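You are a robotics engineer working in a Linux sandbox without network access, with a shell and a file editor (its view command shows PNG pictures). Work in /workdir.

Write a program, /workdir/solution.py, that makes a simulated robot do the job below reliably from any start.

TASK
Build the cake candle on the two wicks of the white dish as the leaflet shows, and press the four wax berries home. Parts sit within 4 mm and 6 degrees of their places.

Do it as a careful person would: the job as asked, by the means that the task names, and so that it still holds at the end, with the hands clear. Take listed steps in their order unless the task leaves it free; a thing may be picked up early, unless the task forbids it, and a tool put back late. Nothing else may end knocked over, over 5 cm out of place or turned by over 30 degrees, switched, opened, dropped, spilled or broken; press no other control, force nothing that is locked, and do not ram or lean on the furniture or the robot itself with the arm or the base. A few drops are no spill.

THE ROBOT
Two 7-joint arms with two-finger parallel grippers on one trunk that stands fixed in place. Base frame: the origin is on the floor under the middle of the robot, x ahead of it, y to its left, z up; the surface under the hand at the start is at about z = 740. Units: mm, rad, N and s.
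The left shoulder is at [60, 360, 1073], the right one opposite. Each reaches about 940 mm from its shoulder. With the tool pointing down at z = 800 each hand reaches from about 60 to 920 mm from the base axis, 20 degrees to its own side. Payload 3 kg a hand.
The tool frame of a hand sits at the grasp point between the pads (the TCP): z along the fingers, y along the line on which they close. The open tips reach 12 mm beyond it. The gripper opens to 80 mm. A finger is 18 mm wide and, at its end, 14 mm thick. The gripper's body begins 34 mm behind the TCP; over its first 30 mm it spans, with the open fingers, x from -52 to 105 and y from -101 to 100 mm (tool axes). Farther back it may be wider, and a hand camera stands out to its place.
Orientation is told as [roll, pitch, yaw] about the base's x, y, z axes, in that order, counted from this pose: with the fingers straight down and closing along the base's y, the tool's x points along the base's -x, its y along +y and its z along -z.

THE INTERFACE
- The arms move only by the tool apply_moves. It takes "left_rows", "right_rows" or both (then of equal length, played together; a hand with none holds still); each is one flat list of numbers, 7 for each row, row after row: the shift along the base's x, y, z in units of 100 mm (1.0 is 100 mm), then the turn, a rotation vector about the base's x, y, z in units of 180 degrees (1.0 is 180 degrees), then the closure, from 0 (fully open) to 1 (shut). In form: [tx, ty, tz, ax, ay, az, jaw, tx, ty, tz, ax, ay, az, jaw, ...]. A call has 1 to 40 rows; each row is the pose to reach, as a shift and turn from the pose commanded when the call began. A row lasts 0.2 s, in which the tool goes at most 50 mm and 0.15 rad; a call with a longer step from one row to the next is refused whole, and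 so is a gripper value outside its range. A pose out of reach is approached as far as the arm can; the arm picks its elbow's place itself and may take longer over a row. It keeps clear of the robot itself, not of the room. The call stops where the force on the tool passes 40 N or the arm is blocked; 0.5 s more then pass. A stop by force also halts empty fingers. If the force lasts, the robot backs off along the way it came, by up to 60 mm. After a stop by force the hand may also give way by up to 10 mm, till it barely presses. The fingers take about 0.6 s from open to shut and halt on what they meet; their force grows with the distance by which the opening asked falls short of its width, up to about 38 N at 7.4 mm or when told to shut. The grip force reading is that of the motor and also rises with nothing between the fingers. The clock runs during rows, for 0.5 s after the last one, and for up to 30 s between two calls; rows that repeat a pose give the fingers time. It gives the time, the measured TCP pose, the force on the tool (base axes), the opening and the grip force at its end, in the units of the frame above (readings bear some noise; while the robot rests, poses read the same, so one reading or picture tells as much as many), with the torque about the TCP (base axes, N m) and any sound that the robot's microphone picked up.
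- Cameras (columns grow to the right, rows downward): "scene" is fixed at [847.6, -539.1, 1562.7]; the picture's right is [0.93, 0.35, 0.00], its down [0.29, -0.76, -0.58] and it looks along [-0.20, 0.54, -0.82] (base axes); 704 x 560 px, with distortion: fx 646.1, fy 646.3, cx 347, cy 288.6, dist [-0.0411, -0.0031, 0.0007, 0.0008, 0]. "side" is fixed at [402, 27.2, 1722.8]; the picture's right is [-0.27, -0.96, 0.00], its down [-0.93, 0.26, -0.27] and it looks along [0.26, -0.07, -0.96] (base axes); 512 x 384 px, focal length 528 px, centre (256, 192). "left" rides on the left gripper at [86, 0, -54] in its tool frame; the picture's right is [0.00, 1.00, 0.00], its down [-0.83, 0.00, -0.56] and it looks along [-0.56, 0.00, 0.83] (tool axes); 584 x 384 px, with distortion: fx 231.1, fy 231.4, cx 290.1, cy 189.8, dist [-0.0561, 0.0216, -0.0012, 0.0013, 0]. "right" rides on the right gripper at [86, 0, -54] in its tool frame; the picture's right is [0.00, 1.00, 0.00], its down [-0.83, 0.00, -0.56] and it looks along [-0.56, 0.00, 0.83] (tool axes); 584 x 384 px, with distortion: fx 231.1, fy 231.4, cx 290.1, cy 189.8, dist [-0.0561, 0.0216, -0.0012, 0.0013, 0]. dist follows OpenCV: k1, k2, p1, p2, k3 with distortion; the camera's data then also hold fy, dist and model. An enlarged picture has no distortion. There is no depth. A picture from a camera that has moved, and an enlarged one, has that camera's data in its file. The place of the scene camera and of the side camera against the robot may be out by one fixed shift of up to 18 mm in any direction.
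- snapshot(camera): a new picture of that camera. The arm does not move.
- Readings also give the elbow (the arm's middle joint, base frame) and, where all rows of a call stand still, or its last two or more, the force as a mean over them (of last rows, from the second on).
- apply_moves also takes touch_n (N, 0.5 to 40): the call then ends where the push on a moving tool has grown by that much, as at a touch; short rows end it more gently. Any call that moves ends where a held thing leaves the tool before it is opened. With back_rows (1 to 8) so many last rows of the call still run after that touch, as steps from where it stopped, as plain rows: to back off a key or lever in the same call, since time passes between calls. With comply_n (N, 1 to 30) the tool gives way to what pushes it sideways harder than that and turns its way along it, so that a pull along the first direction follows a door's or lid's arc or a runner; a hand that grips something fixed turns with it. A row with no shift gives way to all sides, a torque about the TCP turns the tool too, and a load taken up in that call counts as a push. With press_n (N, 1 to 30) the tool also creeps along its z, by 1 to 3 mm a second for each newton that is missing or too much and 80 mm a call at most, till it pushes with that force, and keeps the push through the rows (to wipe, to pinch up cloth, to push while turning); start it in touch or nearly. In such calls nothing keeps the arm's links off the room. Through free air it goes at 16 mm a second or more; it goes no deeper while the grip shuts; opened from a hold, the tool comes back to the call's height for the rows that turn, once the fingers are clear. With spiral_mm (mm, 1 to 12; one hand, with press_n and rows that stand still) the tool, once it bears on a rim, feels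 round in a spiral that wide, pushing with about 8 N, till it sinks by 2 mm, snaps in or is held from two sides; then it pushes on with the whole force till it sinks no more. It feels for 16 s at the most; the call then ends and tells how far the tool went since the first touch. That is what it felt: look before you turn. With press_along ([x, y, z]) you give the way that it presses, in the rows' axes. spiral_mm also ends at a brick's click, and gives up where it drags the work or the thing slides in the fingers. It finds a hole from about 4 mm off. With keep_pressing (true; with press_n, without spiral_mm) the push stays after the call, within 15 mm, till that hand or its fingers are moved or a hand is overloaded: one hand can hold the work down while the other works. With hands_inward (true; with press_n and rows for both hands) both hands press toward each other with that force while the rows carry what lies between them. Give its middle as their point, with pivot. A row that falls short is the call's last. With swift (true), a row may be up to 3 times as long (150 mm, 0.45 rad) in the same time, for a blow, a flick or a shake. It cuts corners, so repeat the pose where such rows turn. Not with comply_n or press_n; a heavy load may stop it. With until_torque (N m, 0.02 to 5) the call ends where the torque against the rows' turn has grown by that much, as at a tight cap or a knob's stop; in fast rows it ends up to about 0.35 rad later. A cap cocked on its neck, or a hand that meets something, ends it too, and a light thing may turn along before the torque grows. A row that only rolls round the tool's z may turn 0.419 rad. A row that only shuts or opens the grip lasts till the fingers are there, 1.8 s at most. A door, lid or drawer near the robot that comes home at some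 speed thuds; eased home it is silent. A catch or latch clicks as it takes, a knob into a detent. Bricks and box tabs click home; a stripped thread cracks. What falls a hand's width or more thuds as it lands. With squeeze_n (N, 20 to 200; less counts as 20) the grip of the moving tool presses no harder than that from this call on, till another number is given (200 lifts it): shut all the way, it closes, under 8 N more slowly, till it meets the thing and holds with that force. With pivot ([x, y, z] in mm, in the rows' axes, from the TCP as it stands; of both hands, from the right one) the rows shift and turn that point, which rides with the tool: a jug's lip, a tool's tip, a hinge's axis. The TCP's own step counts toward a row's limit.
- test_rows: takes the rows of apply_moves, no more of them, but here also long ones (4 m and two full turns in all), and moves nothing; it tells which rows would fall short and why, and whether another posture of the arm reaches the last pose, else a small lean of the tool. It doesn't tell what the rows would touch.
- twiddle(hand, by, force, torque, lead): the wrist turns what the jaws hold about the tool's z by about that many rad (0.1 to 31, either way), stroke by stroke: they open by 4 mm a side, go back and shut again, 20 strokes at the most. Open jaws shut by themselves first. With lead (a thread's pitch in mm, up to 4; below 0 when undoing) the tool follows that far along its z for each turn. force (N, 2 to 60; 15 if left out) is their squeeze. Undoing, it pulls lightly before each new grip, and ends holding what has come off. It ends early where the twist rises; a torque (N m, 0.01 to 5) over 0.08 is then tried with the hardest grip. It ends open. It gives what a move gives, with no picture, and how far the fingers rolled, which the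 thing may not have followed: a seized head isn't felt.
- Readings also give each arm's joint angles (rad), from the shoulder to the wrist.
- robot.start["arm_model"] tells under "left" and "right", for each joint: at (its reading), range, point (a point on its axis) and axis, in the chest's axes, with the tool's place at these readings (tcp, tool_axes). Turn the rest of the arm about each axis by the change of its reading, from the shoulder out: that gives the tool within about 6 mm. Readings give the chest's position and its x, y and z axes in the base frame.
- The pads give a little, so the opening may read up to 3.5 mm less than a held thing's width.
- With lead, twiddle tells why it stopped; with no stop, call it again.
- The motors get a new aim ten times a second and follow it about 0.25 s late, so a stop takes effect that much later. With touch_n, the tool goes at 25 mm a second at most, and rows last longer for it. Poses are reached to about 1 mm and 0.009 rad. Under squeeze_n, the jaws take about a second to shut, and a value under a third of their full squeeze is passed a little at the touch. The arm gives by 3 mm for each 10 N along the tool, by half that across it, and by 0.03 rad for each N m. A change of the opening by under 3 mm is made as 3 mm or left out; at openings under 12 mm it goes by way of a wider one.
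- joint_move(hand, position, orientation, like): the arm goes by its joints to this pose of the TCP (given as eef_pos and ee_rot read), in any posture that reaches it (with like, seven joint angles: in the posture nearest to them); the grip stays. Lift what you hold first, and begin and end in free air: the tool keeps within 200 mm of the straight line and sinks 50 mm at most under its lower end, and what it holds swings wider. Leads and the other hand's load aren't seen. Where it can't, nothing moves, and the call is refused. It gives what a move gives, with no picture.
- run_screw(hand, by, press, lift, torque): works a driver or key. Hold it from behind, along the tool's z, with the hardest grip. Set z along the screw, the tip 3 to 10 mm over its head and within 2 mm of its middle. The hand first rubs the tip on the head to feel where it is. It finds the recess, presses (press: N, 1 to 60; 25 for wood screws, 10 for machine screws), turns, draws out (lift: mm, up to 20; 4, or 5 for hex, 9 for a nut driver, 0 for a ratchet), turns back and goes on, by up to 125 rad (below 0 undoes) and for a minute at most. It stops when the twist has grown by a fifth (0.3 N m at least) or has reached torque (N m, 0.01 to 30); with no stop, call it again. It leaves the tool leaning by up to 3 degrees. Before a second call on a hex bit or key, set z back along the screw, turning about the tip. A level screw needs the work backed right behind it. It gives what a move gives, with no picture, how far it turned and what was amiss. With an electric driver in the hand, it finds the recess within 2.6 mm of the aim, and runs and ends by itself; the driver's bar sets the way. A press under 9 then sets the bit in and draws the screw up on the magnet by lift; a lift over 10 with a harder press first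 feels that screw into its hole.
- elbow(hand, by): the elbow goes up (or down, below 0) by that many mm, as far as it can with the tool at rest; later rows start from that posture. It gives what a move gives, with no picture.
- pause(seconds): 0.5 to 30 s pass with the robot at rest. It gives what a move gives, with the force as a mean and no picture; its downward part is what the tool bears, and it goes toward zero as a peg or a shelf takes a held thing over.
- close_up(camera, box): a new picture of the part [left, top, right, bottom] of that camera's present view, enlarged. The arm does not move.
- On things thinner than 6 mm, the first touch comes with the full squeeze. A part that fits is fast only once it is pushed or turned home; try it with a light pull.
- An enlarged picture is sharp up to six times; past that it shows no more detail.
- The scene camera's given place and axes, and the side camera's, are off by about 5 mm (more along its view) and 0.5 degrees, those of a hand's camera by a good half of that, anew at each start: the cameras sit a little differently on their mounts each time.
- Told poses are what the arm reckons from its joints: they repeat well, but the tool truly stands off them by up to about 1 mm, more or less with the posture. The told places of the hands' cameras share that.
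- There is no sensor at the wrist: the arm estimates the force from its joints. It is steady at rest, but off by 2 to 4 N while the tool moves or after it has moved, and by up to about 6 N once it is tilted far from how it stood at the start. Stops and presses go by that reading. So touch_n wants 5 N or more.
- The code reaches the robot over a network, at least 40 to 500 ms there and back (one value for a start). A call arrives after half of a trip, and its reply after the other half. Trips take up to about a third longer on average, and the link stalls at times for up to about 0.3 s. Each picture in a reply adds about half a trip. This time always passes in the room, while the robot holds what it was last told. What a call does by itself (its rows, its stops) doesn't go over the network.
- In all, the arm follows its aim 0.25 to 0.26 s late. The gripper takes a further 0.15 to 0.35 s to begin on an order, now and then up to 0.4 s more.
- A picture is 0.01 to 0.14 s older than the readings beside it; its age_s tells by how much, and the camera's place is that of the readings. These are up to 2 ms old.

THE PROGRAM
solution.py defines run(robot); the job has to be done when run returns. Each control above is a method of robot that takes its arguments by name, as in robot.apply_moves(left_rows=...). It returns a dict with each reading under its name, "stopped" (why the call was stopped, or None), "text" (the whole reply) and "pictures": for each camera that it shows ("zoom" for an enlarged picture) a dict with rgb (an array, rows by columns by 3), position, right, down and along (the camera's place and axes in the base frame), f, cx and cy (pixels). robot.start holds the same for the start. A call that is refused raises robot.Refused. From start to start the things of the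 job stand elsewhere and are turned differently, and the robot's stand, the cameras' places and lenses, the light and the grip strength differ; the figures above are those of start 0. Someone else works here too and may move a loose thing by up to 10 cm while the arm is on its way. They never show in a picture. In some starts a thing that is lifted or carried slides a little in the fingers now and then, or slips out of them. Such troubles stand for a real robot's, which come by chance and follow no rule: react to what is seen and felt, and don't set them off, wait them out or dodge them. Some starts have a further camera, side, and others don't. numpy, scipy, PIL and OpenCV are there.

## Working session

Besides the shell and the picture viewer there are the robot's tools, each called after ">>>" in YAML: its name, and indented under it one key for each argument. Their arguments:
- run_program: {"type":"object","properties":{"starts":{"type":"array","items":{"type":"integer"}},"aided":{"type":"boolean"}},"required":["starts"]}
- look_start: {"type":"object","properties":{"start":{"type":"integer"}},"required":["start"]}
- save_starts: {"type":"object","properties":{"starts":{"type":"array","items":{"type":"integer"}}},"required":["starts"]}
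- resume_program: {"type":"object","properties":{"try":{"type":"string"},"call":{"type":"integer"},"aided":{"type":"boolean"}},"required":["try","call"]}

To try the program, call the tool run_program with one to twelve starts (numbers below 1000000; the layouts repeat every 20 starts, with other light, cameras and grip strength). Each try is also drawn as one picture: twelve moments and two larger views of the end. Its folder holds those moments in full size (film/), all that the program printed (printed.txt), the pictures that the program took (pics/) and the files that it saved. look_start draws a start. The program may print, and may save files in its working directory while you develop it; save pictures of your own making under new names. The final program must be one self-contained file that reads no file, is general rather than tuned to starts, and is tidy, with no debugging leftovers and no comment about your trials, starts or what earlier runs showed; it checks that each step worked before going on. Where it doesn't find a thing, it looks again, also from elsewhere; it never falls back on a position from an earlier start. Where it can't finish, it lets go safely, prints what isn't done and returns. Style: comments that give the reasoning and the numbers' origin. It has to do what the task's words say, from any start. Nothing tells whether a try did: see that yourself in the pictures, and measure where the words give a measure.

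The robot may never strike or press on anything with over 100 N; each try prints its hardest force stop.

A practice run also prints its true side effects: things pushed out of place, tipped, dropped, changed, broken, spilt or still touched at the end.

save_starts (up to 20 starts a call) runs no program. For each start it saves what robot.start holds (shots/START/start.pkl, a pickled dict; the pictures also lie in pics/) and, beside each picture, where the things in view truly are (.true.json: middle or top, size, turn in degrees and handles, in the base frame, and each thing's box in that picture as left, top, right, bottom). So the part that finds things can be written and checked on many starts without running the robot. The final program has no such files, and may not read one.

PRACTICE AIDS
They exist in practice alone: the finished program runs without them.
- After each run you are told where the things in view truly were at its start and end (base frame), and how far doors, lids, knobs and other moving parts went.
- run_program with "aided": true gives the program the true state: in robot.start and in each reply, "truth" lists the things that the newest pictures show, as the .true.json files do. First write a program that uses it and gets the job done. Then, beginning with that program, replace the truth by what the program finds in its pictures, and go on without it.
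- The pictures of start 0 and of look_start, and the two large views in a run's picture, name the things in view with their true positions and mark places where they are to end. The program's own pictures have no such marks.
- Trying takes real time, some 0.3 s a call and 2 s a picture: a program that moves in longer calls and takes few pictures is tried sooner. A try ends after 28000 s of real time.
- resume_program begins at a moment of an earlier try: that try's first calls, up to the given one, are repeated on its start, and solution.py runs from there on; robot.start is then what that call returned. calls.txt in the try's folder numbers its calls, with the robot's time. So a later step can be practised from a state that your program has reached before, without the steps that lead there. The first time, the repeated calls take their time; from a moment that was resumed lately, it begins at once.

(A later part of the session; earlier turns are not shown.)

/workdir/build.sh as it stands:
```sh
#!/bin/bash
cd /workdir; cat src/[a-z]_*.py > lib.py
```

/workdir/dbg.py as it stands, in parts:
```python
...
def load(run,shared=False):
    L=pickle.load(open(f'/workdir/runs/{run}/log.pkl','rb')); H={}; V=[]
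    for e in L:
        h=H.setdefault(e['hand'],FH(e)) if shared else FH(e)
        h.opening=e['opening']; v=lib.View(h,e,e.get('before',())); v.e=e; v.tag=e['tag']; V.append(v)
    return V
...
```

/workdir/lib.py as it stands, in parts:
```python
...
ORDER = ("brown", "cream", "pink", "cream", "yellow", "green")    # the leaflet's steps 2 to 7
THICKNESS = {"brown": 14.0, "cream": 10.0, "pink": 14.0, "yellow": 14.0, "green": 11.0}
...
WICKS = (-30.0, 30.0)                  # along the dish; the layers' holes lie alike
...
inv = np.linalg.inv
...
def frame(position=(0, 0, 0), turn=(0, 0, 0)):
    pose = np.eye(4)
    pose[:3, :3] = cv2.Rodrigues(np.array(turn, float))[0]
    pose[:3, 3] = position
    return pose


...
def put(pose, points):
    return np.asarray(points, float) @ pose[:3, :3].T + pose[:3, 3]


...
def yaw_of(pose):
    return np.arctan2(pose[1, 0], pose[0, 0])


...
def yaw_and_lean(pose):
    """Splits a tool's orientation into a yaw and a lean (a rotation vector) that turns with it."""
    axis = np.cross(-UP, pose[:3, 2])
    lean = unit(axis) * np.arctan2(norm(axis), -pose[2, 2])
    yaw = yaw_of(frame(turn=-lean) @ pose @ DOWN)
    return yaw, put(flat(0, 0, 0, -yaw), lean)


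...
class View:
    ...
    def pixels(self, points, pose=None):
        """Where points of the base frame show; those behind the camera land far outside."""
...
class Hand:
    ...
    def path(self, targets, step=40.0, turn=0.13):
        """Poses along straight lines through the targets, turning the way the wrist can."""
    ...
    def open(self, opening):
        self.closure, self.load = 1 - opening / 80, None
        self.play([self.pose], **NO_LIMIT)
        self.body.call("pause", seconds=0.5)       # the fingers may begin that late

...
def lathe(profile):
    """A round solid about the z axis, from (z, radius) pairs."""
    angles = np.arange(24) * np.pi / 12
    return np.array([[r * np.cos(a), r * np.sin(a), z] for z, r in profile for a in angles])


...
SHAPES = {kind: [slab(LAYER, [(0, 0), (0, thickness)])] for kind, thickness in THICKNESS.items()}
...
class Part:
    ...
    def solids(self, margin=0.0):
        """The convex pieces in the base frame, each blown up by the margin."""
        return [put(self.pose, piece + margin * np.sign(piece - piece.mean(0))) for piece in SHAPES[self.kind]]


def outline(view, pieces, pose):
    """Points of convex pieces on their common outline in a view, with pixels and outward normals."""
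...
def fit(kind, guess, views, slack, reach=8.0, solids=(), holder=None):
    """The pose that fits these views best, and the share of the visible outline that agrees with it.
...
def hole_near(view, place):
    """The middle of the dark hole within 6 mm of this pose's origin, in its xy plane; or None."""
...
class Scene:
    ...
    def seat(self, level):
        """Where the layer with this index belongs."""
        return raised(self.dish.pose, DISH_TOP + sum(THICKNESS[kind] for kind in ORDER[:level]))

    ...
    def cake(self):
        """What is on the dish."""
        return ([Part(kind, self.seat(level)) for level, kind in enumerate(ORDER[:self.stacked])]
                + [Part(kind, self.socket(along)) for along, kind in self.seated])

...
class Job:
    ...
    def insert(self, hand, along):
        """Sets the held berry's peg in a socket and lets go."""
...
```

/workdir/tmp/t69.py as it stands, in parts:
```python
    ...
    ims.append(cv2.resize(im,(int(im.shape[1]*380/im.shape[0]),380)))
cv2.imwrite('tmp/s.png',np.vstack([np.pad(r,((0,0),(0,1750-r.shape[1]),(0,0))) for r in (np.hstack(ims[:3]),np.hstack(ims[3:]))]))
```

```bash
cd /workdir && cat src/e_find.py src/f_scene.py; cat tmp/full.py; cat tmp/resume_tpl.py; cat dbg.py
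```

```text
# ---------------------------------------------------------------------------------------------
# Finding: the views vote on a map of the table
# ---------------------------------------------------------------------------------------------
CELL = 3.0
MAP_CORNER = np.array([270.0, -510.0])      # the map covers what the hands can reach
GRID = np.stack(np.meshgrid(np.arange(260), np.arange(340), indexing="ij"), -1) * CELL + MAP_CORNER


def cells(z):
    return np.dstack([GRID, np.full(GRID.shape[:2], z)])


def votes(views, images, points):
    """For each point, the mean of what the images (1, -1, or 0 for no say) show there."""
    said = np.array([view.sample(view.pixels(points), image) for view, image in zip(views, images)])
    return said.sum(0) / np.maximum(np.abs(said).sum(0), 1)


def footprint(part, margin=0.0):
    """The map's cells under a part."""
    mask = np.zeros(GRID.shape[:2], np.uint8)
    indices = np.round((np.vstack(part.solids(margin))[:, :2] - MAP_CORNER) / CELL).astype(np.int32)
    return cv2.fillConvexPoly(mask, cv2.convexHull(indices[:, ::-1].copy()), 1) > 0


def best_rectangle(said, size, hollow):
    """The rectangle that is fullest, but for its hollow, and has least round it: score (to 1.5) and pose."""
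    offsets = np.stack(np.meshgrid(*[np.arange(-36, 37) * CELL] * 2, indexing="ij"), -1)
    best = (-np.inf, None)
    for yaw in np.radians(np.arange(0, 180, 4)):
        local = np.abs(offsets @ flat(0, 0, 0, yaw)[:2, :2])
        outside = np.max(local - np.array(size) / 2, -1)
        inner, ring = (outside < -1) & np.any(2 * local >= hollow, -1), (outside > 2) & (outside < 12)
        scores = cv2.filter2D(said, -1, inner / inner.sum() - 0.5 * ring / ring.sum(), borderType=cv2.BORDER_CONSTANT)
        cell = np.unravel_index(np.argmax(scores), scores.shape)
        if scores[cell] > best[0]:
            best = (scores[cell], flat(*GRID[cell], TABLE, yaw))
    return best


def find_slab(views, kind, barred, neutral=()):
    """A layer or the dish outside the barred cells, or None. Neutral colours count neither way."""
    images = [likeness(view, kind) for view in views]
    for (view, image), colour in product(zip(views, images), neutral):
        image[view.mask(colour)] = 0
    # Of the dish only the rim counts, which the cake leaves bare.
    size, hollow, top = (DISH, np.add(LAYER, 12), DISH_TOP) if kind == "dish" else (LAYER, (0, 0), THICKNESS[kind])
    score, pose = best_rectangle(np.where(barred, -0.3, votes(views, images, cells(TABLE + top))), size, hollow)
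    note('slab', kind, score, pose[:2, 3])
    return Part(kind, pose) if score > (0.65 if kind == "dish" else 0.8) else None


def berry_spots(view, kind):
    """The pixels in the middle of the blobs that have a berry's colour and about its size."""
    mask = cv2.morphologyEx(view.mask(kind).astype(np.uint8), cv2.MORPH_CLOSE, np.ones((3, 3)))
    count, _, stats, middles = cv2.connectedComponentsWithStats(mask)
    if count < 2:
        return np.zeros((0, 2))
    # A berry shows about 300 square mm; the margins allow for slant and for a berry on the cake.
    area = stats[1:, cv2.CC_STAT_AREA] / view.scale(view.on_plane(middles[1:], TABLE + 10)) ** 2
    return middles[1:][(area > 70) & (area < 1100)]


def find_berries(views, kind):
    """Where the rays to blobs of this colour cross, as points in the order of their support."""
    rays = [(view, view.rays(spots)) for view in views if len(spots := berry_spots(view, kind))]
    clear = {view: view.clear() for view in views}
    found = []
    for (one, these), (two, those) in combinations(rays, 2):
        for this, that in product(these, those):
            lengths = np.linalg.lstsq(np.c_[this, -that], two.eye - one.eye, rcond=None)[0]
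            ends = one.eye + lengths[0] * this, two.eye + lengths[1] * that
            point = np.mean(ends, 0)
            if this @ that > 0.98 or norm(ends[0] - ends[1]) > 6 or not TABLE + 2 < point[2] < TABLE + WICK_TOP + 10:
                continue
            misses = np.array([norm(np.cross(point - view.eye, directions), axis=1).min() for view, directions in rays])
            seeing = sum(view.sample(view.pixels(point[None]), clear[view])[0] for view in views)
            if np.count_nonzero(misses < 7) > 0.55 * seeing:
                found.append((np.sum(np.maximum(7 - misses, 0)), point))
    points = []
    for _, point in sorted(found, key=lambda entry: -entry[0]):
        if all(norm(point - other) > 15 for other in points):
            points.append(point)
    return points


def berry_near(views, kind, point):
    """The middle of the berry that these close views show within 25 mm of the point."""
    rows, sums = [np.eye(3) * 0.02], [point * 0.02]        # with one view, the distance stays as it was
    for view in views:
        scale = view.scale(point)
        # Wearing 3.5 mm off the blob takes away the peg and parts berries that touch.
        body = cv2.distanceTransform(ndimage.binary_fill_holes(view.mask(kind)).astype(np.uint8), cv2.DIST_L2, 3) > 3.5 * scale
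        middles = cv2.connectedComponentsWithStats(body.astype(np.uint8))[3][1:]
        misses = norm(middles - view.pixels(point), axis=1) / scale
        if misses.min(initial=99) > 25:
            raise Trouble(f"the {kind} is not where it was")
        ray = view.rays(middles[np.argmin(misses)])[0]
        rows.append(np.eye(3) - np.outer(ray, ray))
        sums.append(rows[-1] @ view.eye)
    return np.linalg.lstsq(np.vstack(rows), np.concatenate(sums), rcond=None)[0]


def lying_berry(views, kind, point, *known):
    """The pose of the berry at this point, and how well it agrees: it is tried in all directions."""
    likes = [np.maximum(likeness(view, kind), -0.4) for view in views]     # masks err on the small side

    def cover(pose):
        return sum(like[view.covered(Part(kind, pose).solids()) > 0].sum() / view.scale(point) ** 2 for view, like in zip(views, likes))

    # From upright: a blackberry rests at 87 degrees and a strawberry at 114; either may lean or stand.
    guesses = [flat(*point, heading) @ frame(turn=(0, tilt, 0))
               for heading in np.radians(np.arange(0, 360, 20)) for tilt in np.radians([20, 55, 87, 114, 160])]
    fits = [fit(kind, guess, views, (4, 4, 4, 0.4, 0.4, 0), 5) for guess in (*sorted(guesses, key=cover)[-3:], *known)]
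    pose, agreement = max(fits, key=lambda found: cover(found[0]))
    return raised(pose, max(0, TABLE - Part(kind, pose).surface()[:, 2].min())), agreement


def hole_near(view, place):
    """The middle of the dark hole within 6 mm of this pose's origin, in its xy plane; or None."""
    steps = np.arange(-40, 41) / 4
    points = np.stack(np.meshgrid(steps, steps, 0, indexing="ij"), -1)[:, :, 0]
    green = view.sample(view.pixels(put(place, points)))[..., 1]
    labels, count = ndimage.label(green < 0.55 * np.percentile(green, 70))
    for hole in sorted((points[labels == k + 1] for k in range(count)), key=len, reverse=True):
        if 4 < len(hole) / 16 < 70 and norm(hole.mean(0)) < 6:      # square mm: the holes are 4 and 6 mm wide
            note('hole', hole.mean(0), len(hole) / 16)
            return hole.mean(0)
    return None


def table_images(views, parts):
    """1 where a view shows bare table or one of the parts, -1 where it shows something else."""
    solids = [solid for part in parts for solid in part.solids(5)]
    return [(2 * (view.mask("wood") | view.mask("mat") | view.covered(solids)).astype(np.float32) - 1) * view.clear() for view in views]


class Borders:
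    """The table's near edge, and the leaflets that stand like tents in a row along its far side."""

    SIDEWAYS = np.arange(-540, 541, CELL)

    def __init__(self, views):
        images, middle = table_images(views, []), np.abs(GRID[0, :, 1]) < 300
        bare, xs, ys = votes(views, images, cells(TABLE))[:, middle], GRID[:, 0, 0], GRID[0, middle, 1]
        self.near = np.median(xs[np.argmin(np.cumsum(bare[:100] + 0.3, axis=0), 0)])
        # The cake's leaflet hides the table over more than half of this width, from one straight line on.
        far = xs[150 + np.argmax(np.cumsum(bare[150:], axis=0), 0)]
        lines = product(np.arange(-0.2, 0.2, 0.01), xs[150:230])
        slope, x = max(lines, key=lambda line: np.sum(np.maximum(5 - np.abs(far - line[0] * ys - line[1]), 0)))
        self.foot = flat(x, 0, TABLE, -np.arctan(slope))
        # Beside it parts may lie behind that line, as far back as a third of the views see the table.
        depths = np.arange(0, LEAFLET[1], CELL)
        strip = put(self.foot, [[(depth, aside, 0) for aside in self.SIDEWAYS] for depth in depths])
        seen = ndimage.uniform_filter(votes(views, images, strip), (5, 1))
        spans = [np.abs(self.SIDEWAYS - centre) < LEAFLET[0] / 2 + 3 for centre in np.arange(-300, 301, CELL)]
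        self.depths = ndimage.median_filter(np.max(depths[:, None] * (seen > -0.3), axis=0), 9)
        self.depths[min(spans, key=lambda span: seen[2:4, span].sum())] = 0
        note('leaflet', x, slope, self.SIDEWAYS[min(spans, key=lambda span: seen[2:4, span].sum())].mean())

    def beyond_foot(self, points):
        return put(inv(self.foot), points)[..., 0]

    def in_leaflet(self, points):
        local = put(inv(self.foot), points)
        return local[..., 0] > np.interp(local[..., 1], self.SIDEWAYS, self.depths) - 4

    def surface(self):
        """Points on the leaflets' two sheets. They lean by 20 degrees; 17 are on the safe side."""
        feet = np.c_[self.depths, self.SIDEWAYS, np.zeros(len(self.depths))]
        slope = np.tan(np.radians(17))
        return np.vstack([put(self.foot, feet + (x, 0, z)) for z in np.arange(0, LEAFLET[2] + 12, 8) for x in (z * slope, LEAFLET[1] - z * slope)])


def find_blocks(views):
    """The berry block has the table's colour, so it is known by its row of four dark holes."""
    images = []
    for view in views:
        green = view.colours[..., 2]
        dark = cv2.morphologyEx(green, cv2.MORPH_BLACKHAT, np.ones((9, 9))) > 0.3
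        images.append((2 * cv2.dilate(dark.astype(np.float32), np.ones((3, 3))) - 1) * view.clear())
    labels, _ = ndimage.label(votes(views, images, cells(TABLE + BLOCK[2])) > 0.2)
    holes = np.array([GRID[patch].mean((0, 1)) for patch in ndimage.find_objects(labels) if max(labels[patch].shape) < 7])
    blocks = []
    for a, b in combinations(holes, 2):
        if abs(norm(b - a) - 3 * BLOCK_PITCH) < 4 and all(norm(holes - a - (b - a) * k / 3, axis=1).min() < 3.5 for k in (1, 2)):
            blocks.append(Part("block", flat(*(a + b) / 2, TABLE, np.arctan2(*(b - a)[::-1]))))
    return blocks


def find_clutter(views, parts, borders):
    """Points that fill the other things: the room through which nearly no view sees the table."""
    images = table_images(views, parts)
    for view, image in zip(views, images):
        rows, columns = np.nonzero(image < 0)
        spots = view.on_plane(np.c_[columns, rows], TABLE)
        image[rows, columns] *= (spots[:, 0] > borders.near + 6) & (borders.beyond_foot(spots) < -8)    # not floor or leaflet
    points = []
    for z in TABLE + np.arange(6, 64, 8):                                     # the tape gun is 58 high
        points.append(cells(z + 3)[ndimage.binary_opening(votes(views, images, cells(z)) < -0.6, np.ones((3, 3)))])
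    return np.vstack(points)


# ---------------------------------------------------------------------------------------------
# What stands where
# ---------------------------------------------------------------------------------------------
class Scene:
    """The latest knowledge of the table, and how much room it leaves a hand."""

    def __init__(self):
        self.dish = None
        self.stacked = 0               # layers of ORDER that are on the wicks
        self.seated = []               # entries of SOCKETS whose berry is in ...
        self.pressed = []              # ... and has snapped home
        self.loose = []                # layers and berries that lie about
        self.clutter = np.zeros((0, 3))    # points on all other things
        self.borders = None

    def seat(self, level):
        """Where the layer with this index belongs."""
        return raised(self.dish.pose, DISH_TOP + sum(THICKNESS[kind] for kind in ORDER[:level]))

    def socket(self, along):
        """Where the berry at this place along the icing belongs."""
        return self.seat(len(ORDER)) @ frame((along, 0, -BASE))

    def cake(self):
        """What is on the dish."""
        return ([Part(kind, self.seat(level)) for level, kind in enumerate(ORDER[:self.stacked])]
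                + [Part(kind, self.socket(along)) for along, kind in self.seated])

    def wicks(self):
        return put(self.dish.pose, [(along, 0, z) for along in WICKS for z in np.arange(WICK_TOP, DISH_TOP, -4)])

    def obstacles(self, but=None):
        parts = [self.dish] + self.cake() + self.loose
        return np.vstack([self.clutter, self.wicks()] + [part.surface() for part in parts if part is not but])

    def room(self, pose, opening, obstacles, load=None):
        """A hand's least distance from the obstacles (30 at most), and from the table."""
        boxes = hand_boxes(opening)
        if load is not None:
            held = np.vstack(load.solids())
            boxes = np.r_[boxes, [np.c_[held.min(0), held.max(0)]]]
        points = put(pose, np.vstack([corners(box) for box in boxes]))
        close = np.all((obstacles > points.min(0) - 30) & (obstacles < points.max(0) + 30), 1)
        local = put(inv(pose), obstacles[close])
        outside = np.maximum(np.maximum(boxes[:, None, :, 0] - local, local - boxes[:, None, :, 1]), 0)
        return norm(outside, axis=2).min(initial=30), points[:, 2].min() - TABLE

    def free_spots(self, radius):
        """Places on the table with this much room round them, the roomiest first."""
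        obstacles = self.obstacles()
        spots = cells(TABLE)[::5, ::5].reshape(-1, 3)
        spots = spots[(spots[:, 0] > self.borders.near + 60) & (self.borders.beyond_foot(spots) < -100) & (np.abs(spots[:, 1]) < 300), :2]
        to_any = KDTree(obstacles[:, :2]).query(spots)[0]
        # The palm is 101 mm to either side and 46 mm over the finger tips.
        to_tall = KDTree(obstacles[obstacles[:, 2] > TABLE + 30, :2]).query(spots)[0]
        merit = np.minimum(to_any, radius + 35) + 0.4 * np.minimum(to_tall, 140) - 0.04 * norm(spots - (550, 0), axis=1)
        return [spots[k] for k in np.argsort(-merit) if to_any[k] > radius]

    def has_grown(self, views):
        """Whether the next layer's colour shows where its top face belongs."""
        if self.stacked == len(ORDER):
            return False
        kind = ORDER[self.stacked]
        face = put(self.seat(self.stacked), slab(LAYER, [(5, THICKNESS[kind])]))
        shown = np.concatenate([view.mask(kind)[view.covered([face]) * view.clear() > 0] for view in views])
        note('face', kind, shown.mean())
        return np.count_nonzero(shown) > 0.7 * len(shown)

    def update(self, views):
        """Finds the dish and the loose layers roughly."""
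        self.borders = Borders(views)
        barred = self.borders.in_leaflet(cells(TABLE))
        dish = find_slab(views, "dish", barred, set(ORDER[:self.stacked + (self.dish is not None)]) - {"cream"})
        if dish is None:
            raise Trouble("the dish does not show")
        if self.dish is not None and abs(wrap(yaw_of(dish.pose) - yaw_of(self.dish.pose))) > np.pi / 2:
            dish.pose = dish.pose @ flat(0, 0, 0, np.pi)        # keeps the sockets' sides as they were
        self.dish, self.loose = dish, []
        self.stacked += self.has_grown(views)                   # one that slid home by itself
        barred |= footprint(dish, 3)
        for kind in ORDER[self.stacked:]:
            layer = find_slab(views, kind, barred)
            if layer is not None:
                self.loose.append(layer)
                barred |= footprint(layer, -3)

    def add_berries(self, views):
        """Finds the berries that are not yet seated; other red things are larger or lie off the table."""
        cake = self.cake()
        for kind in PROFILE:
            points = [point for point in find_berries(views, kind)
                      if not self.borders.in_leaflet(point) and all(norm(point - part.place) > 12 for part in cake if part.is_berry)]
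            wanted = sum(entry[1] == kind and entry not in self.seated for entry in SOCKETS)
            for point in points[:wanted]:
                seeing = [view for view in views if view.sample(view.pixels(point[None]), view.clear())[0]]
                closest = sorted(seeing, key=lambda view: norm(view.eye - point))[:4]
                self.loose.append(Part(kind, lying_berry(closest, kind, point)[0]))

    def add_clutter(self, views):
        blocks = [block.surface() for block in find_blocks(views)]
        others = find_clutter(views, [self.dish] + self.cake() + self.loose, self.borders)
        self.clutter = np.vstack([*blocks, others, self.borders.surface()])


import sys; sys.path.insert(0,'/workdir')
from lib import *
import dbg
def run(robot):
    dbg.attach(robot); dbg.count(robot); dbg.checkpoints(); job=Job(robot)
    try: job.work()
    finally: dbg.finish()
import sys; sys.path.insert(0,'/workdir')
from lib import *
import dbg
def run(robot):
    dbg.attach(robot); dbg.count(robot); job=dbg.restore(robot,'RUN',CALL); dbg.checkpoints()
    try:
        BODY
    finally: dbg.finish()
"development only: records every view and call"
import pickle, numpy as np, time
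import lib
LOG=[]; CALLS=[]
def attach(robot):
    oi=lib.View.__init__
    def init(s,hand,picture,before=()):
        oi(s,hand,picture,before); s.n=len(LOG)
        st=hand.body.state
        LOG.append(dict(picture,before=before,tools={h.name:p for h,p in s.tools.items()},tag=TAG[0],hand=hand.name,opening=s.opening,told=hand.told_mount,mount=hand.mount,wood=hand.wood,t=st['t'],state={k:v for k,v in st.items() if k.startswith(('left_','right_'))}))
    lib.View.__init__=init
TAG=['']
def save(): pickle.dump(LOG,open('log.pkl','wb'))
class FH:
    def __init__(s,e): s.name=e['hand']; s.told_mount=e['told']; s.mount=e['mount']; s.wood=e['wood']; s.opening=e['opening']; s.side=1 if s.name=='left' else -1; s.body=type('B',(),{'hands':[]})
def load(run,shared=False):
    L=pickle.load(open(f'/workdir/runs/{run}/log.pkl','rb')); H={}; V=[]
    for e in L:
        h=H.setdefault(e['hand'],FH(e)) if shared else FH(e)
        h.opening=e['opening']; v=lib.View(h,e,e.get('before',())); v.e=e; v.tag=e['tag']; V.append(v)
    return V
def fmt(x):
    if isinstance(x,(tuple,list,np.ndarray)) and np.ndim(x)>0: return '['+' '.join(fmt(y) for y in x)+']'
    if isinstance(x,(float,np.floating,np.ndarray)): return f'{float(x):.2f}' if abs(x)<10 else f'{float(x):.1f}'
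    return str(x)
NOTES=[]
def note(*a):
    NOTES.append(f'{len(LOG)-1} c{NC[0]} '+' '.join(fmt(x) for x in a))
NC=[0]
lib.note=note
def count(robot):
    for n in('apply_moves','snapshot','close_up','test_rows','pause','joint_move','elbow'):
        def wrap(f,n=n):
            def g(*a,**k):
                NC[0]+=1; r=f(*a,**k)
                t=r.get('text','') if isinstance(r,dict) else ''
                if 'sound' in t or 'heard' in t or 'click' in t or 'thud' in t: note('SOUND',[l for l in t.split('\n') if any(w in l for w in('sound','heard','click','thud'))])
                if n=='test_rows' and 'in reach' not in t or 'fall short' in t and 'eef' not in t: note('CANNOT',t[:300].replace('\n',' | '))
                return r
            return g
        setattr(robot,n,wrap(getattr(robot,n)))
def finish():
    save(); open('notes.txt','w').write('\n'.join(NOTES)+'\n')
def checkpoints(names=('add_layer','add_berry','stand_up','insert','press_home','thread')):
    "saves the job's state as each step begins"
    for n in names:
        def wrap(f,n):
            def g(job,*a,**k):
                r=job.body.robot; job.body.robot=None
                st=job.body.state; job.body.state={k:v for k,v in st.items() if k!='pictures'}
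                pickle.dump(job,open(f'state_{NC[0]}.pkl','wb')); job.body.robot=r; job.body.state=st
                note('>>',n,*[getattr(x,'name',x) for x in a])
                return f(job,*a,**k)
            return g
        setattr(lib.Job,n,wrap(getattr(lib.Job,n),n))
def restore(robot,run,call):
    job=pickle.load(open(f'/workdir/runs/{run}/state_{call}.pkl','rb')); job.body.robot=robot; NC[0]=call
    for h in job.hands:
        if not hasattr(h,'first_angles'): h.first_angles=np.array([0.2,-0.1,0.08,2.2,0,1,0.3])
    return job
```

```bash
cd /workdir && ls runs | tail -30; for d in runs/037*; do echo $d $(grep -c ' thread [0-9]' $d/notes.txt) $(grep -c ' insert [-0-9]' $d/notes.txt); grep -E ' (thread|insert) [-0-9]|>> (thread|insert)' $d/notes.txt | awk '{ if ($3==">>") printf("| %s %s: ", substr($4,1,1), substr($5,1,1)); else if ($3=="thread") printf("%s ", ($5>8)?"x":"o"); else printf("%s ", ($4>3)?"x":"o") } END {print ""}'; done; cat solution.py
```

```text
031_start40
031_start41
031_start42
031_start43
032_start43
033_start43
034_start44
034_start45
034_start46
034_start47
034_start48
034_start49
034_start50
034_start51
035_start51
036_start45
037_start52
037_start53
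037_start54
037_start55
037_start56
037_start57
037_start58
037_start59
037_start65
037_start66
037_start69
038_start54
039_start69
040_start69
runs/037_start52 6 4
| t l: o | t r: o | t l: o | t l: o | t l: o | t r: o | i l: o | i l: o | i r: o | i l: o 
runs/037_start53 6 5
| t l: o | t r: o | t l: o | t l: o | t r: o | t r: o | i l: o | i r: o | i l: x o | i r: o 
runs/037_start54 8 5
| t l: o | t r: o | t l: o | t r: x x o | t l: o | t l: o | i r: o | i r: x x o | i r: o 
runs/037_start55 11 10
| t l: o | t l: o | t l: o | t l: o | t r: x o | t r: x x x x o | i l: o | i r: x x x x x x o | i l: o | i l: o 
runs/037_start56 7 5
| t l: x o | t r: o | t l: o | t r: o | t r: o | t r: | t r: o | i l: o | i r: x o | i l: o | i r: o 
runs/037_start57 6 4
| t l: o | t l: o | t l: o | t r: o | t l: o | t r: o | i l: o | i l: o | i r: o | i r: o 
runs/037_start58 9 5
| t l: o | t r: o | t l: o | t l: o | t r: o | t r: x x x o | i l: o | i l: o | i r: o | i r: x o 
runs/037_start59 10 5
| t l: o | t r: o | t r: | t l: o | t l: o | t r: x o | t r: x x x o | i l: o | i r: o | i l: o | i r: x o 
runs/037_start65 9 4
| t r: o | t l: o | t l: o | t r: x x x o | t l: o | t r: o | i l: o | i l: o | i l: o | i l: o 
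runs/037_start66 6 4
| t l: o | t r: o | t l: o | t l: o | t r: o | t r: o | i r: o | i l: o | i l: o | i l: o 
runs/037_start69 8 18
| t l: | t l: | t l: o | t l: o | t l: o | t r: x o | t r: o | t r: x o | i r: x x x x x x o | i r: x x o | i r: x x x x x x o | i l: o 
import sys; sys.path.insert(0,'/workdir')
from lib import *
import dbg
np.set_printoptions(precision=2,suppress=True,linewidth=200)
def run(robot):
    dbg.attach(robot); dbg.count(robot); job=dbg.restore(robot,'037_start69',736)
    hand=job.hands[1]
    T=aim((532,-226,900),-89)
    hand.move(raised(hand.pose,20),T)
    f=lambda v:'('+' '.join(f'{x:.1f}' for x in v)+')'
    def step(d,n=1):
        rows=[]
        for k in range(n): rows+=[*(np.array(d,float)*(k+1)/n/100),0,0,0,1.0]
        job.body.call('apply_moves',right_rows=[float(x) for x in rows])
    for ax in (0,1):
        p0=hand.pose[:3,3]; out=[]
        for sgn,n in((1,6),(-1,12),(1,6)):
            for _ in range(n): step(np.eye(3)[ax]*0.4*sgn); out.append((hand.pose[:3,3]-p0)[ax])
        print('axis',ax,f(out))
    for start in((20,20,10),(-20,20,10),(-20,-20,10),(20,-20,10)):
        hand.move(frame(start)@T); out=[]
        for z in (0,-6,-12,-18,-24,-30):
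            hand.move(raised(T,z),step=3 if z else 10); out.append(f(hand.pose[:3,3]-raised(T,z)[:3,3]))
        print('staged',start,*out)
        hand.move(frame(start)@T); out=[]
        for z in range(6):
            hand.move(T,step=10); out.append(f(hand.pose[:3,3]-T[:3,3]))
        hand.feel(raised(T,-15),6,1.5)
        print('settle',start,*out,'feel',f(hand.pose[:3,3]-raised(T,-15)[:3,3]))
    dbg.finish()
```

```bash
cd /workdir && sed -n 730,740p runs/037_start69/calls.txt | cut -c1-300; cat runs/040_start69/printed.txt | cut -c1-260; grep -E 'held|dish|thread' runs/037_start55/notes.txt | sed -n 14,50p
```

```text
730 914.8 s apply_moves
731 915.6 s apply_moves
732 916.9 s apply_moves
733 918.0 s pause
734 919.0 s apply_moves
735 920.0 s pause
736 921.4 s apply_moves
737 921.5 s test_rows
738 922.2 s apply_moves
739 924.3 s apply_moves
740 924.4 s test_rows
axis 0 (0.1 0.0 0.8 1.1 1.2 1.2 1.2 1.2 1.2 -0.1 -0.1 -0.1 -0.1 -1.5 -1.4 -1.4 -2.7 -2.7 -2.7 -1.4 -2.1 -2.1 -0.3 -0.4)
axis 1 (0.0 0.0 0.9 0.8 1.7 2.2 1.7 1.8 0.9 0.9 0.5 0.5 -0.8 -0.8 -1.2 -2.2 -2.1 -2.1 -2.1 -2.1 -2.1 -1.0 -1.1 -0.3)
staged (20, 20, 10) (0.6 -0.5 -0.1) (-0.2 -0.3 -0.4) (-0.2 -0.2 0.0) (-0.3 0.0 0.0) (0.3 0.1 -0.1) (0.3 0.2 0.3)
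settle (20, 20, 10) (0.4 -0.3 0.2) (0.3 -0.2 0.1) (-0.6 0.6 0.0) (0.2 -0.4 -0.1) (-0.5 0.5 0.0) (-0.1 0.0 0.2) feel (0.4 -0.5 -0.5)
staged (-20, 20, 10) (0.7 0.0 0.6) (-0.1 0.3 0.2) (-0.3 0.3 0.0) (-0.4 -0.5 -0.8) (0.7 0.3 1.2) (-0.2 -0.6 -0.4)
settle (-20, 20, 10) (0.2 -0.3 0.0) (0.2 -0.3 -0.1) (-0.7 0.4 -0.2) (0.0 -0.3 -0.3) (0.8 0.6 1.1) (-0.4 -0.7 -0.8) feel (0.3 0.4 -0.1)
staged (-20, -20, 10) (0.4 0.2 0.3) (-0.5 -0.2 0.6) (0.2 -0.3 -0.4) (-0.1 -0.1 0.3) (0.1 0.1 0.3) (-0.1 -0.1 -0.8)
settle (-20, -20, 10) (0.4 0.7 -0.9) (-0.3 0.0 0.5) (0.1 -0.1 0.4) (-0.1 -0.2 -0.6) (0.0 0.0 -0.2) (-0.1 -0.1 -0.2) feel (0.2 0.2 0.3)
staged (20, -20, 10) (-0.1 -1.1 0.1) (-0.1 0.5 0.0) (0.2 0.1 -0.2) (0.2 0.3 0.3) (-0.7 -0.3 -0.2) (0.4 -0.7 -0.1)
settle (20, -20, 10) (0.2 0.2 -0.4) (-0.7 -0.5 -0.2) (0.3 0.6 -0.2) (0.3 0.6 0.0) (0.3 -1.2 0.8) (-0.6 -0.2 -0.4) feel (0.0 0.4 0.0)
19 c93 thread 6 -0.08 [0.20 0.20 -0.20]
21 c110 >> thread left
22 c114 held [-0.80 -0.41 0.05] [-0.04 0.10 0.12] 0.79
22 c114 dish [559.2 -32.8 740.0] [0.08 0.00] 1.00
22 c118 thread 0 0.59 [-0.20 0.30 2.10]
24 c138 >> thread right
25 c142 held [0.38 -0.09 0.41] [-0.11 -0.36 0.02] 1.00
25 c142 dish [561.5 -32.1 740.0] [2.41 0.00] 1.00
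25 c145 thread 0 36.0 [0.20 -2.00 1.90]
26 c147 held [0.21 -0.02 -0.02] [-0.02 0.05 -0.02] 1.00
26 c147 dish [561.5 -32.0 740.1] [0.10 0.00] 1.00
26 c152 thread 0 0.64 [-1.70 -3.20 1.90]
28 c166 >> thread right
29 c170 held [0.12 0.21 1.00] [0.02 -0.60 0.15] 1.00
29 c170 dish [562.4 -32.5 740.2] [1.02 0.00] 0.98
29 c175 thread 0 22.9 [2.00 -1.70 1.60]
30 c177 held [0.05 0.00 -0.00] [0.02 -0.27 -0.01] 1.00
30 c177 dish [562.2 -32.0 740.2] [0.53 0.00] 1.00
30 c182 thread 0 22.8 [1.30 -2.30 2.90]
31 c184 held [0.04 -0.00 -0.00] [0.00 -0.28 0.01] 1.00
31 c184 dish [562.1 -32.4 740.3] [0.44 0.00] 0.98
31 c189 thread 0 22.8 [-0.10 -1.10 2.60]
32 c191 held [0.03 0.01 0.00] [-0.01 -0.38 0.01] 1.00
32 c191 dish [562.5 -32.4 740.3] [0.31 0.00] 1.00
32 c196 thread 0 23.4 [-1.80 -0.50 2.20]
33 c198 held [-0.05 0.00 -0.01] [-0.04 -0.17 0.02] 1.00
33 c198 dish [562.3 -32.1 740.3] [0.31 0.00] 1.00
33 c200 thread 0 0.83 [-0.50 -1.50 0.90]
46 c241 slab dish 1.04 [561.0 -33.0]
```

```bash
cd /workdir && ls runs/037_start55 | grep -v state_; cat runs/037_start55/printed.txt | head -30 | cut -c1-250; python - <<'E'
import json,glob
for f in sorted(glob.glob('shots/15/pics/*scene*.true.json'))+sorted(glob.glob('shots/35/pics/*scene*.true.json')):
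    d=json.load(open(f)); 
    print(f,[ (t) for t in (d if isinstance(d,list) else d.get('things',d)) if 'dish' in str(t)][:1])
E
```

```text
calls.txt
film
film.png
log.pkl
notes.txt
pics
printed.txt
solution.py
Starting afresh: the blackberry is not where it was.
The cake candle is built and its berries are home.
shots/15/pics/000_scene.true.json [{'name': 'wicked cake dish', 'centre': [560.0, -33.0, 787.0], 'size': [162.0, 88.0, 95.0], 'yaw': 121.0, 'tilt': 0, 'foot_top_z': [740.0, 835.0], 'box': [327, 257, 390, 362]}]
shots/35/pics/000_scene.true.json [{'name': 'wicked cake dish', 'centre': [560.0, -33.0, 787.0], 'size': [162.0, 88.0, 95.0], 'yaw': 121.0, 'tilt': 0, 'foot_top_z': [740.0, 835.0], 'box': [330, 280, 387, 369]}]
```

```bash
cd /workdir && cat > tmp/bias.py <<'E'
import json,glob,re,sys,numpy as np
np.set_printoptions(precision=1,suppress=True,linewidth=200)
for d in sorted(sum([glob.glob(f'runs/{p}*') for p in sys.argv[1:]],[])):
    s=int(d.split('start')[1]); T=[t for t in json.load(open(f'shots/{s%20}/pics/000_scene.true.json')) if 'dish' in t['name']][0]
    c=np.array(T['centre'][:2]); out=[]; hand=None
    for l in open(d+'/notes.txt'):
        w=l.replace('[',' ').replace(']',' ').split()
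        if w[2]=='>>' and w[3]=='thread': hand=w[4]; out.append(f'| {hand[0]}')
        if w[2]=='dish': e=np.array(w[3:5],float)-c
        if w[2]=='thread': out.append(('x' if float(w[4])>8 else 'o')+f'({e[0]:.1f},{e[1]:.1f})')
    print(s,c,T['yaw'],*out)
E
python tmp/bias.py 034 037
```

```text
Traceback (most recent call last):
  File "/workdir/tmp/bias.py", line 4, in <module>
    s=int(d.split('start')[1]); T=[t for t in json.load(open(f'shots/{s%20}/pics/000_scene.true.json')) if 'dish' in t['name']][0]
                                                                                                                     ~^^^^^^^^
TypeError: string indices must be integers, not 'str'
```

```bash
cd /workdir && sed -i "s/for t in json.load(open(f'shots\/{s%20}\/pics\/000_scene.true.json')) if/for t in (lambda d: d if isinstance(d,list) else d['things'])(json.load(open(f'shots\/{s%20}\/pics\/000_scene.true.json'))) if/" tmp/bias.py && python tmp/bias.py 034 037
```

```text
44 [647. -22.] -91.0
45 [638. -58.] -94.0
46 [610. 115.] -90.0
47 [649. 135.] -85.0 | l o(-0.3,0.2) | l o(-0.1,0.3) | l o(-0.2,0.5) | r o(-0.2,0.5) | l o(-0.1,0.4) | r x(-0.3,0.4) o(0.0,0.4)
48 [589.  65.] -87.0 | l o(-0.1,0.1) | r o(-0.1,-1.8) | l o(0.3,-1.0) | l o(0.2,-0.8) | l | l o(0.3,-0.9) | r o(0.2,-2.6)
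49 [ 528. -181.] -89.0 | l o(0.1,0.2) | l o(0.0,1.1) | l o(0.3,0.9) | r | r o(-0.3,0.6)
50 [599.  48.] -89.0 | l o(0.1,0.1) | r x(1.5,0.7) x(1.4,1.0) x(1.4,1.2) o(1.7,0.8) | l o(0.9,0.1) | r x(2.0,0.7) x(4.8,0.7) x(4.8,0.9) o(5.0,0.8) | r x(5.0,0.6) x(4.9,0.9) x(4.8,0.9) o(5.0,0.8) | r x(5.4,0.7) x(5.1,1.0) x(5.3,0.7) o(5.2,0.4)
51 [602. -98.] -94.0 | l o(-0.2,1.0) | l o(0.1,0.8) | l o(0.1,1.1) | r o(0.6,0.0) | r o(0.7,0.1) | r o(0.7,-0.1)
52 [699.  55.] -81.0 | l o(-0.5,0.7) | r o(-0.4,0.7) | l o(-0.4,0.6) | l o(-0.6,0.7) | l o(-0.6,0.5) | r o(-0.3,0.6)
53 [595.  47.] -90.0 | l o(-0.3,0.0) | r o(-0.8,-1.2) | l o(-0.3,-0.4) | l o(0.0,-0.4) | r o(-0.6,-1.3) | r o(0.0,-2.0)
54 [635.  35.] -90.0 | l o(0.6,0.8) | r o(1.3,-1.4) | l o(1.1,0.8) | r x(1.7,-1.1) x(1.6,-0.9) o(1.6,-1.4) | l o(1.9,-1.2) | l o(1.0,-1.3)
55 [560. -33.] 121.0 | l o(-0.8,0.2) | l o(-0.5,0.1) | l o(-0.8,0.2) | l o(-0.8,0.2) | r x(1.5,0.9) o(1.5,1.0) | r x(2.4,0.5) x(2.2,1.0) x(2.1,0.6) x(2.5,0.6) o(2.3,0.9)
56 [459.  60.] 175.0 | l x(-0.1,-0.4) o(-0.5,-0.4) | r o(-1.6,-0.4) | l o(-1.0,-0.6) | r o(-1.7,-0.3) | r o(-2.1,0.4) | r | r o(-1.3,-1.5)
57 [599.  91.] -96.0 | l o(0.0,1.1) | l o(0.1,1.2) | l o(0.3,1.4) | r o(-0.5,-0.9) | l o(0.2,0.6) | r o(-0.7,-1.4)
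58 [589.  57.] -92.0 | l o(-0.5,0.4) | r o(0.0,1.0) | l o(0.0,0.5) | l o(-0.7,0.4) | r o(0.0,0.6) | r x(-0.4,0.6) x(0.1,0.6) x(0.2,0.2) o(0.1,0.4)
59 [646.   7.] -100.0 | l o(1.2,1.3) | r o(1.7,0.4) | r | l o(1.7,1.8) | l o(1.3,2.2) | r x(2.5,0.7) o(2.7,1.0) | r x(2.6,0.9) x(2.5,0.8) x(2.4,1.0) o(2.6,1.2)
65 [638. -58.] -94.0 | r o(-0.4,0.4) | l o(0.1,1.8) | l o(0.1,1.3) | r x(1.5,-0.1) x(1.5,0.0) x(1.7,0.2) o(1.6,0.0) | l o(0.5,0.2) | r o(1.9,-1.1)
66 [610. 115.] -90.0 | l o(-1.2,0.9) | r o(-0.9,0.3) | l o(-1.7,0.5) | l o(-1.8,0.2) | r o(-0.7,0.0) | r o(-1.2,0.1)
69 [ 528. -181.] -89.0 | l | l | l o(-0.1,0.9) | l o(-0.1,1.7) | l o(-0.2,1.6) | r x(1.5,1.8) o(1.7,1.7) | r o(2.3,2.4) | r x(2.2,2.2) o(2.0,2.3)
```

```bash
cd /workdir && for s in 58 59 65; do grep -E '>> thread|held|dish|thread|hole' runs/037_start$s/notes.txt | grep -v slab | awk '/>> thread/{n++} {a[n]=a[n] "\n" $0} END{for(i=1;i<=n;i++) if (gsub(/ thread [0-9]/,"&",a[i])>2) print a[i]}' | cut -c1-90 | head -18; done; ls runs/037_start58 | grep state_ | tr '\n' ' '
```

```text
54 c281 >> thread right
55 c285 held [-1.29 0.35 0.50] [0.02 -0.08 -0.09] 1.00
55 c285 dish [588.6 57.6 740.0] [0.40 0.00] 1.00
55 c287 thread 0 21.0 [0.70 -0.20 -1.80]
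56 c289 held [-0.01 0.03 0.02] [0.04 -0.00 0.01] 1.00
56 c289 dish [589.1 57.6 740.0] [0.47 0.00] 1.00
56 c294 thread 0 20.6 [0.60 0.60 -1.10]
57 c296 held [0.01 0.01 0.00] [0.02 -0.00 0.02] 1.00
57 c296 dish [589.2 57.2 740.0] [0.43 0.00] 1.00
57 c299 thread 0 22.6 [0.30 -0.90 -0.30]
58 c301 held [0.02 0.01 0.00] [-0.01 -0.00 -0.00] 1.00
58 c301 dish [589.1 57.4 740.0] [0.23 0.00] 1.00
58 c306 thread 0 0.49 [0.70 -0.40 1.80]
72 c409 hole [-0.68 0.09 0.00] 28.3
99 c569 hole [-0.05 0.10 0.00] 27.8
112 c670 hole [-2.58 -0.04 0.00] 29.4
133 c818 hole [-0.32 -0.05 0.00] 29.7

42 c219 >> thread right
43 c223 held [-1.00 0.13 0.57] [0.10 -0.48 0.05] 1.00
43 c223 dish [648.6 7.94 740.0] [0.07 0.00] 1.00
43 c226 thread 0 21.9 [-0.20 0.30 1.10]
44 c228 held [-0.07 -0.01 0.02] [0.06 -0.11 0.01] 1.00
44 c228 dish [648.5 7.83 740.0] [0.17 0.00] 1.00
44 c231 thread 0 21.2 [-0.60 0.30 -1.50]
45 c233 held [-0.02 -0.00 0.01] [0.06 -0.01 -0.01] 1.00
45 c233 dish [648.4 8.02 740.1] [0.23 0.00] 1.00
45 c238 thread 0 23.3 [-0.70 0.20 0.10]
46 c240 held [0.04 0.02 0.02] [0.03 -0.30 0.02] 1.00
46 c240 dish [648.6 8.15 740.1] [0.26 0.00] 1.00
46 c245 thread 0 0.91 [-0.40 0.90 1.60]
70 c362 hole [-0.23 -0.32 0.00] 27.8
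83 c462 hole [-0.26 -0.45 0.00] 27.1
98 c587 hole [-0.47 -0.01 0.00] 27.9
111 c686 hole [-0.31 -0.71 0.00] 28.2

24 c136 >> thread right
25 c140 hole [-1.31 -0.13 0.00] 18.6
25 c140 held [0.01 -1.18 0.30] [0.03 0.01 0.33] 0.92
25 c140 dish [639.5 -58.1 740.0] [2.04 0.00] 1.00
25 c145 thread 0 45.6 [0.50 1.40 -1.10]
26 c147 hole [-0.89 -0.05 0.00] 18.1
26 c147 held [0.07 -0.24 -0.03] [-0.09 0.05 -0.17] 0.94
26 c147 dish [639.5 -58.0 740.0] [0.11 0.00] 0.98
26 c149 thread 0 46.4 [0.40 0.80 -1.30]
27 c151 hole [-1.27 0.14 0.00] 18.2
27 c151 held [-0.19 -0.07 0.01] [0.11 0.27 -0.00] 0.92
27 c151 dish [639.7 -57.8 740.0] [0.33 0.00] 1.00
27 c153 thread 0 47.1 [0.60 0.00 -1.40]
28 c155 hole [-0.62 0.03 0.00] 19.2
28 c155 held [-0.10 -0.06 0.19] [0.05 0.34 -0.13] 0.90
28 c155 dish [639.6 -58.0 740.0] [0.25 0.00] 0.98
28 c157 thread 0 0.45 [1.40 -0.30 1.20]
state_124.pkl state_137.pkl state_147.pkl state_220.pkl state_231.pkl state_241.pkl state_256.pkl state_26.pkl state_268.pkl state_281.pkl state_310.pkl state_351.pkl state_389.pkl state_39.pkl state_417.pkl state_432.pkl state_471.pkl state_513.pkl state_52.pkl state_549.pkl state_577.pkl state_592.pkl state_612.pkl state_649.pkl state_678.pkl state_68.pkl state_693.pkl state_759.pkl state_798.pkl state_81.pkl state_852.pkl 
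```

```bash
cd /workdir && ./build.sh && cat > tmp/ov.py <<'E'
import sys; sys.path.insert(0,'/workdir')
from lib import *; import dbg, pickle
run=sys.argv[1]; V=dbg.load(run); job=pickle.load(open(f'runs/{run}/state_{sys.argv[2]}.pkl','rb')); sc=job.scene
hand=[h for h in job.hands if h.load is not None][0]
ims=[]
for k in eval(sys.argv[3]):
    v=V[k]; S=3; im=cv2.resize(v.rgb,None,fx=S,fy=S,interpolation=cv2.INTER_CUBIC).copy()
    def dots(P,c):
        for p in v.pixels(P): cv2.circle(im,tuple(int(round((x+.5)*S-.5)) for x in p),1,c,-1)
    hid=[s for p in sc.cake() for s in p.solids(3)]
    held=v.opening<55
    if held:
        lp,ag=fit(hand.load.kind,hand.load.pose,[v],(8,.5,2,.01,.1,.02),10,holder=None) if 0 else fit(hand.load.kind,v.tool@hand.load.pose,[v],(8,.5,2,.01,.1,.02),10)
        hid+=Part(hand.load.kind,lp).solids(2)
        T=THICKNESS[hand.load.kind]
        for a in WICKS: dots(put(lp,lathe([(T,3)])+(a,0,0)),(255,0,0))
        dots(put(lp,outline(v,SHAPES[hand.load.kind],lp)[0]),(255,0,0))
        print('held',put(inv(v.tool),lp[:3,3]),[hole_near(v,lp@frame((a,0,T-1))) for a in WICKS])
    else: hid+=Part(ORDER[sc.stacked],sc.seat(sc.stacked)).solids(3)
    dp,ag=fit('dish',sc.dish.pose,[v],(5,5,.3,0,0,.1),6,hid); print(k,dp[:3,3],np.degrees(yaw_of(dp)),ag,np.degrees(yaw_and_lean(v.tool)[0]),np.degrees(yaw_and_lean(v.tool)[1]))
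    dots(put(dp,outline(v,SHAPES['dish'],dp)[0]),(0,0,255))
    if not held: dots(put(dp,[(a,0,z) for a in WICKS for z in (83,87,91,95)]),(255,0,255))
    ims.append(im[:,400:1350])
cv2.imwrite('tmp/s.png',np.hstack(ims)[...,::-1])
E
python tmp/ov.py 037_start58 281 "[55,59]"
```

```text
held [ 1.54463904 -0.03216602 13.60205309] [array([0.96455939, 0.07471264, 0.        ]), array([1.86122047, 0.15846457, 0.        ])]
55 [588.63706448  57.58651836 740.00239689] 87.0601420667931 1.0 87.52891010015941 [ 0.14445896 -0.05343137  0.        ]
59 [589.25971379  57.35814941 739.99395495] 86.93478824132376 1.0 87.01549017029963 [ 0.18061228 -0.03297277  0.        ]
```

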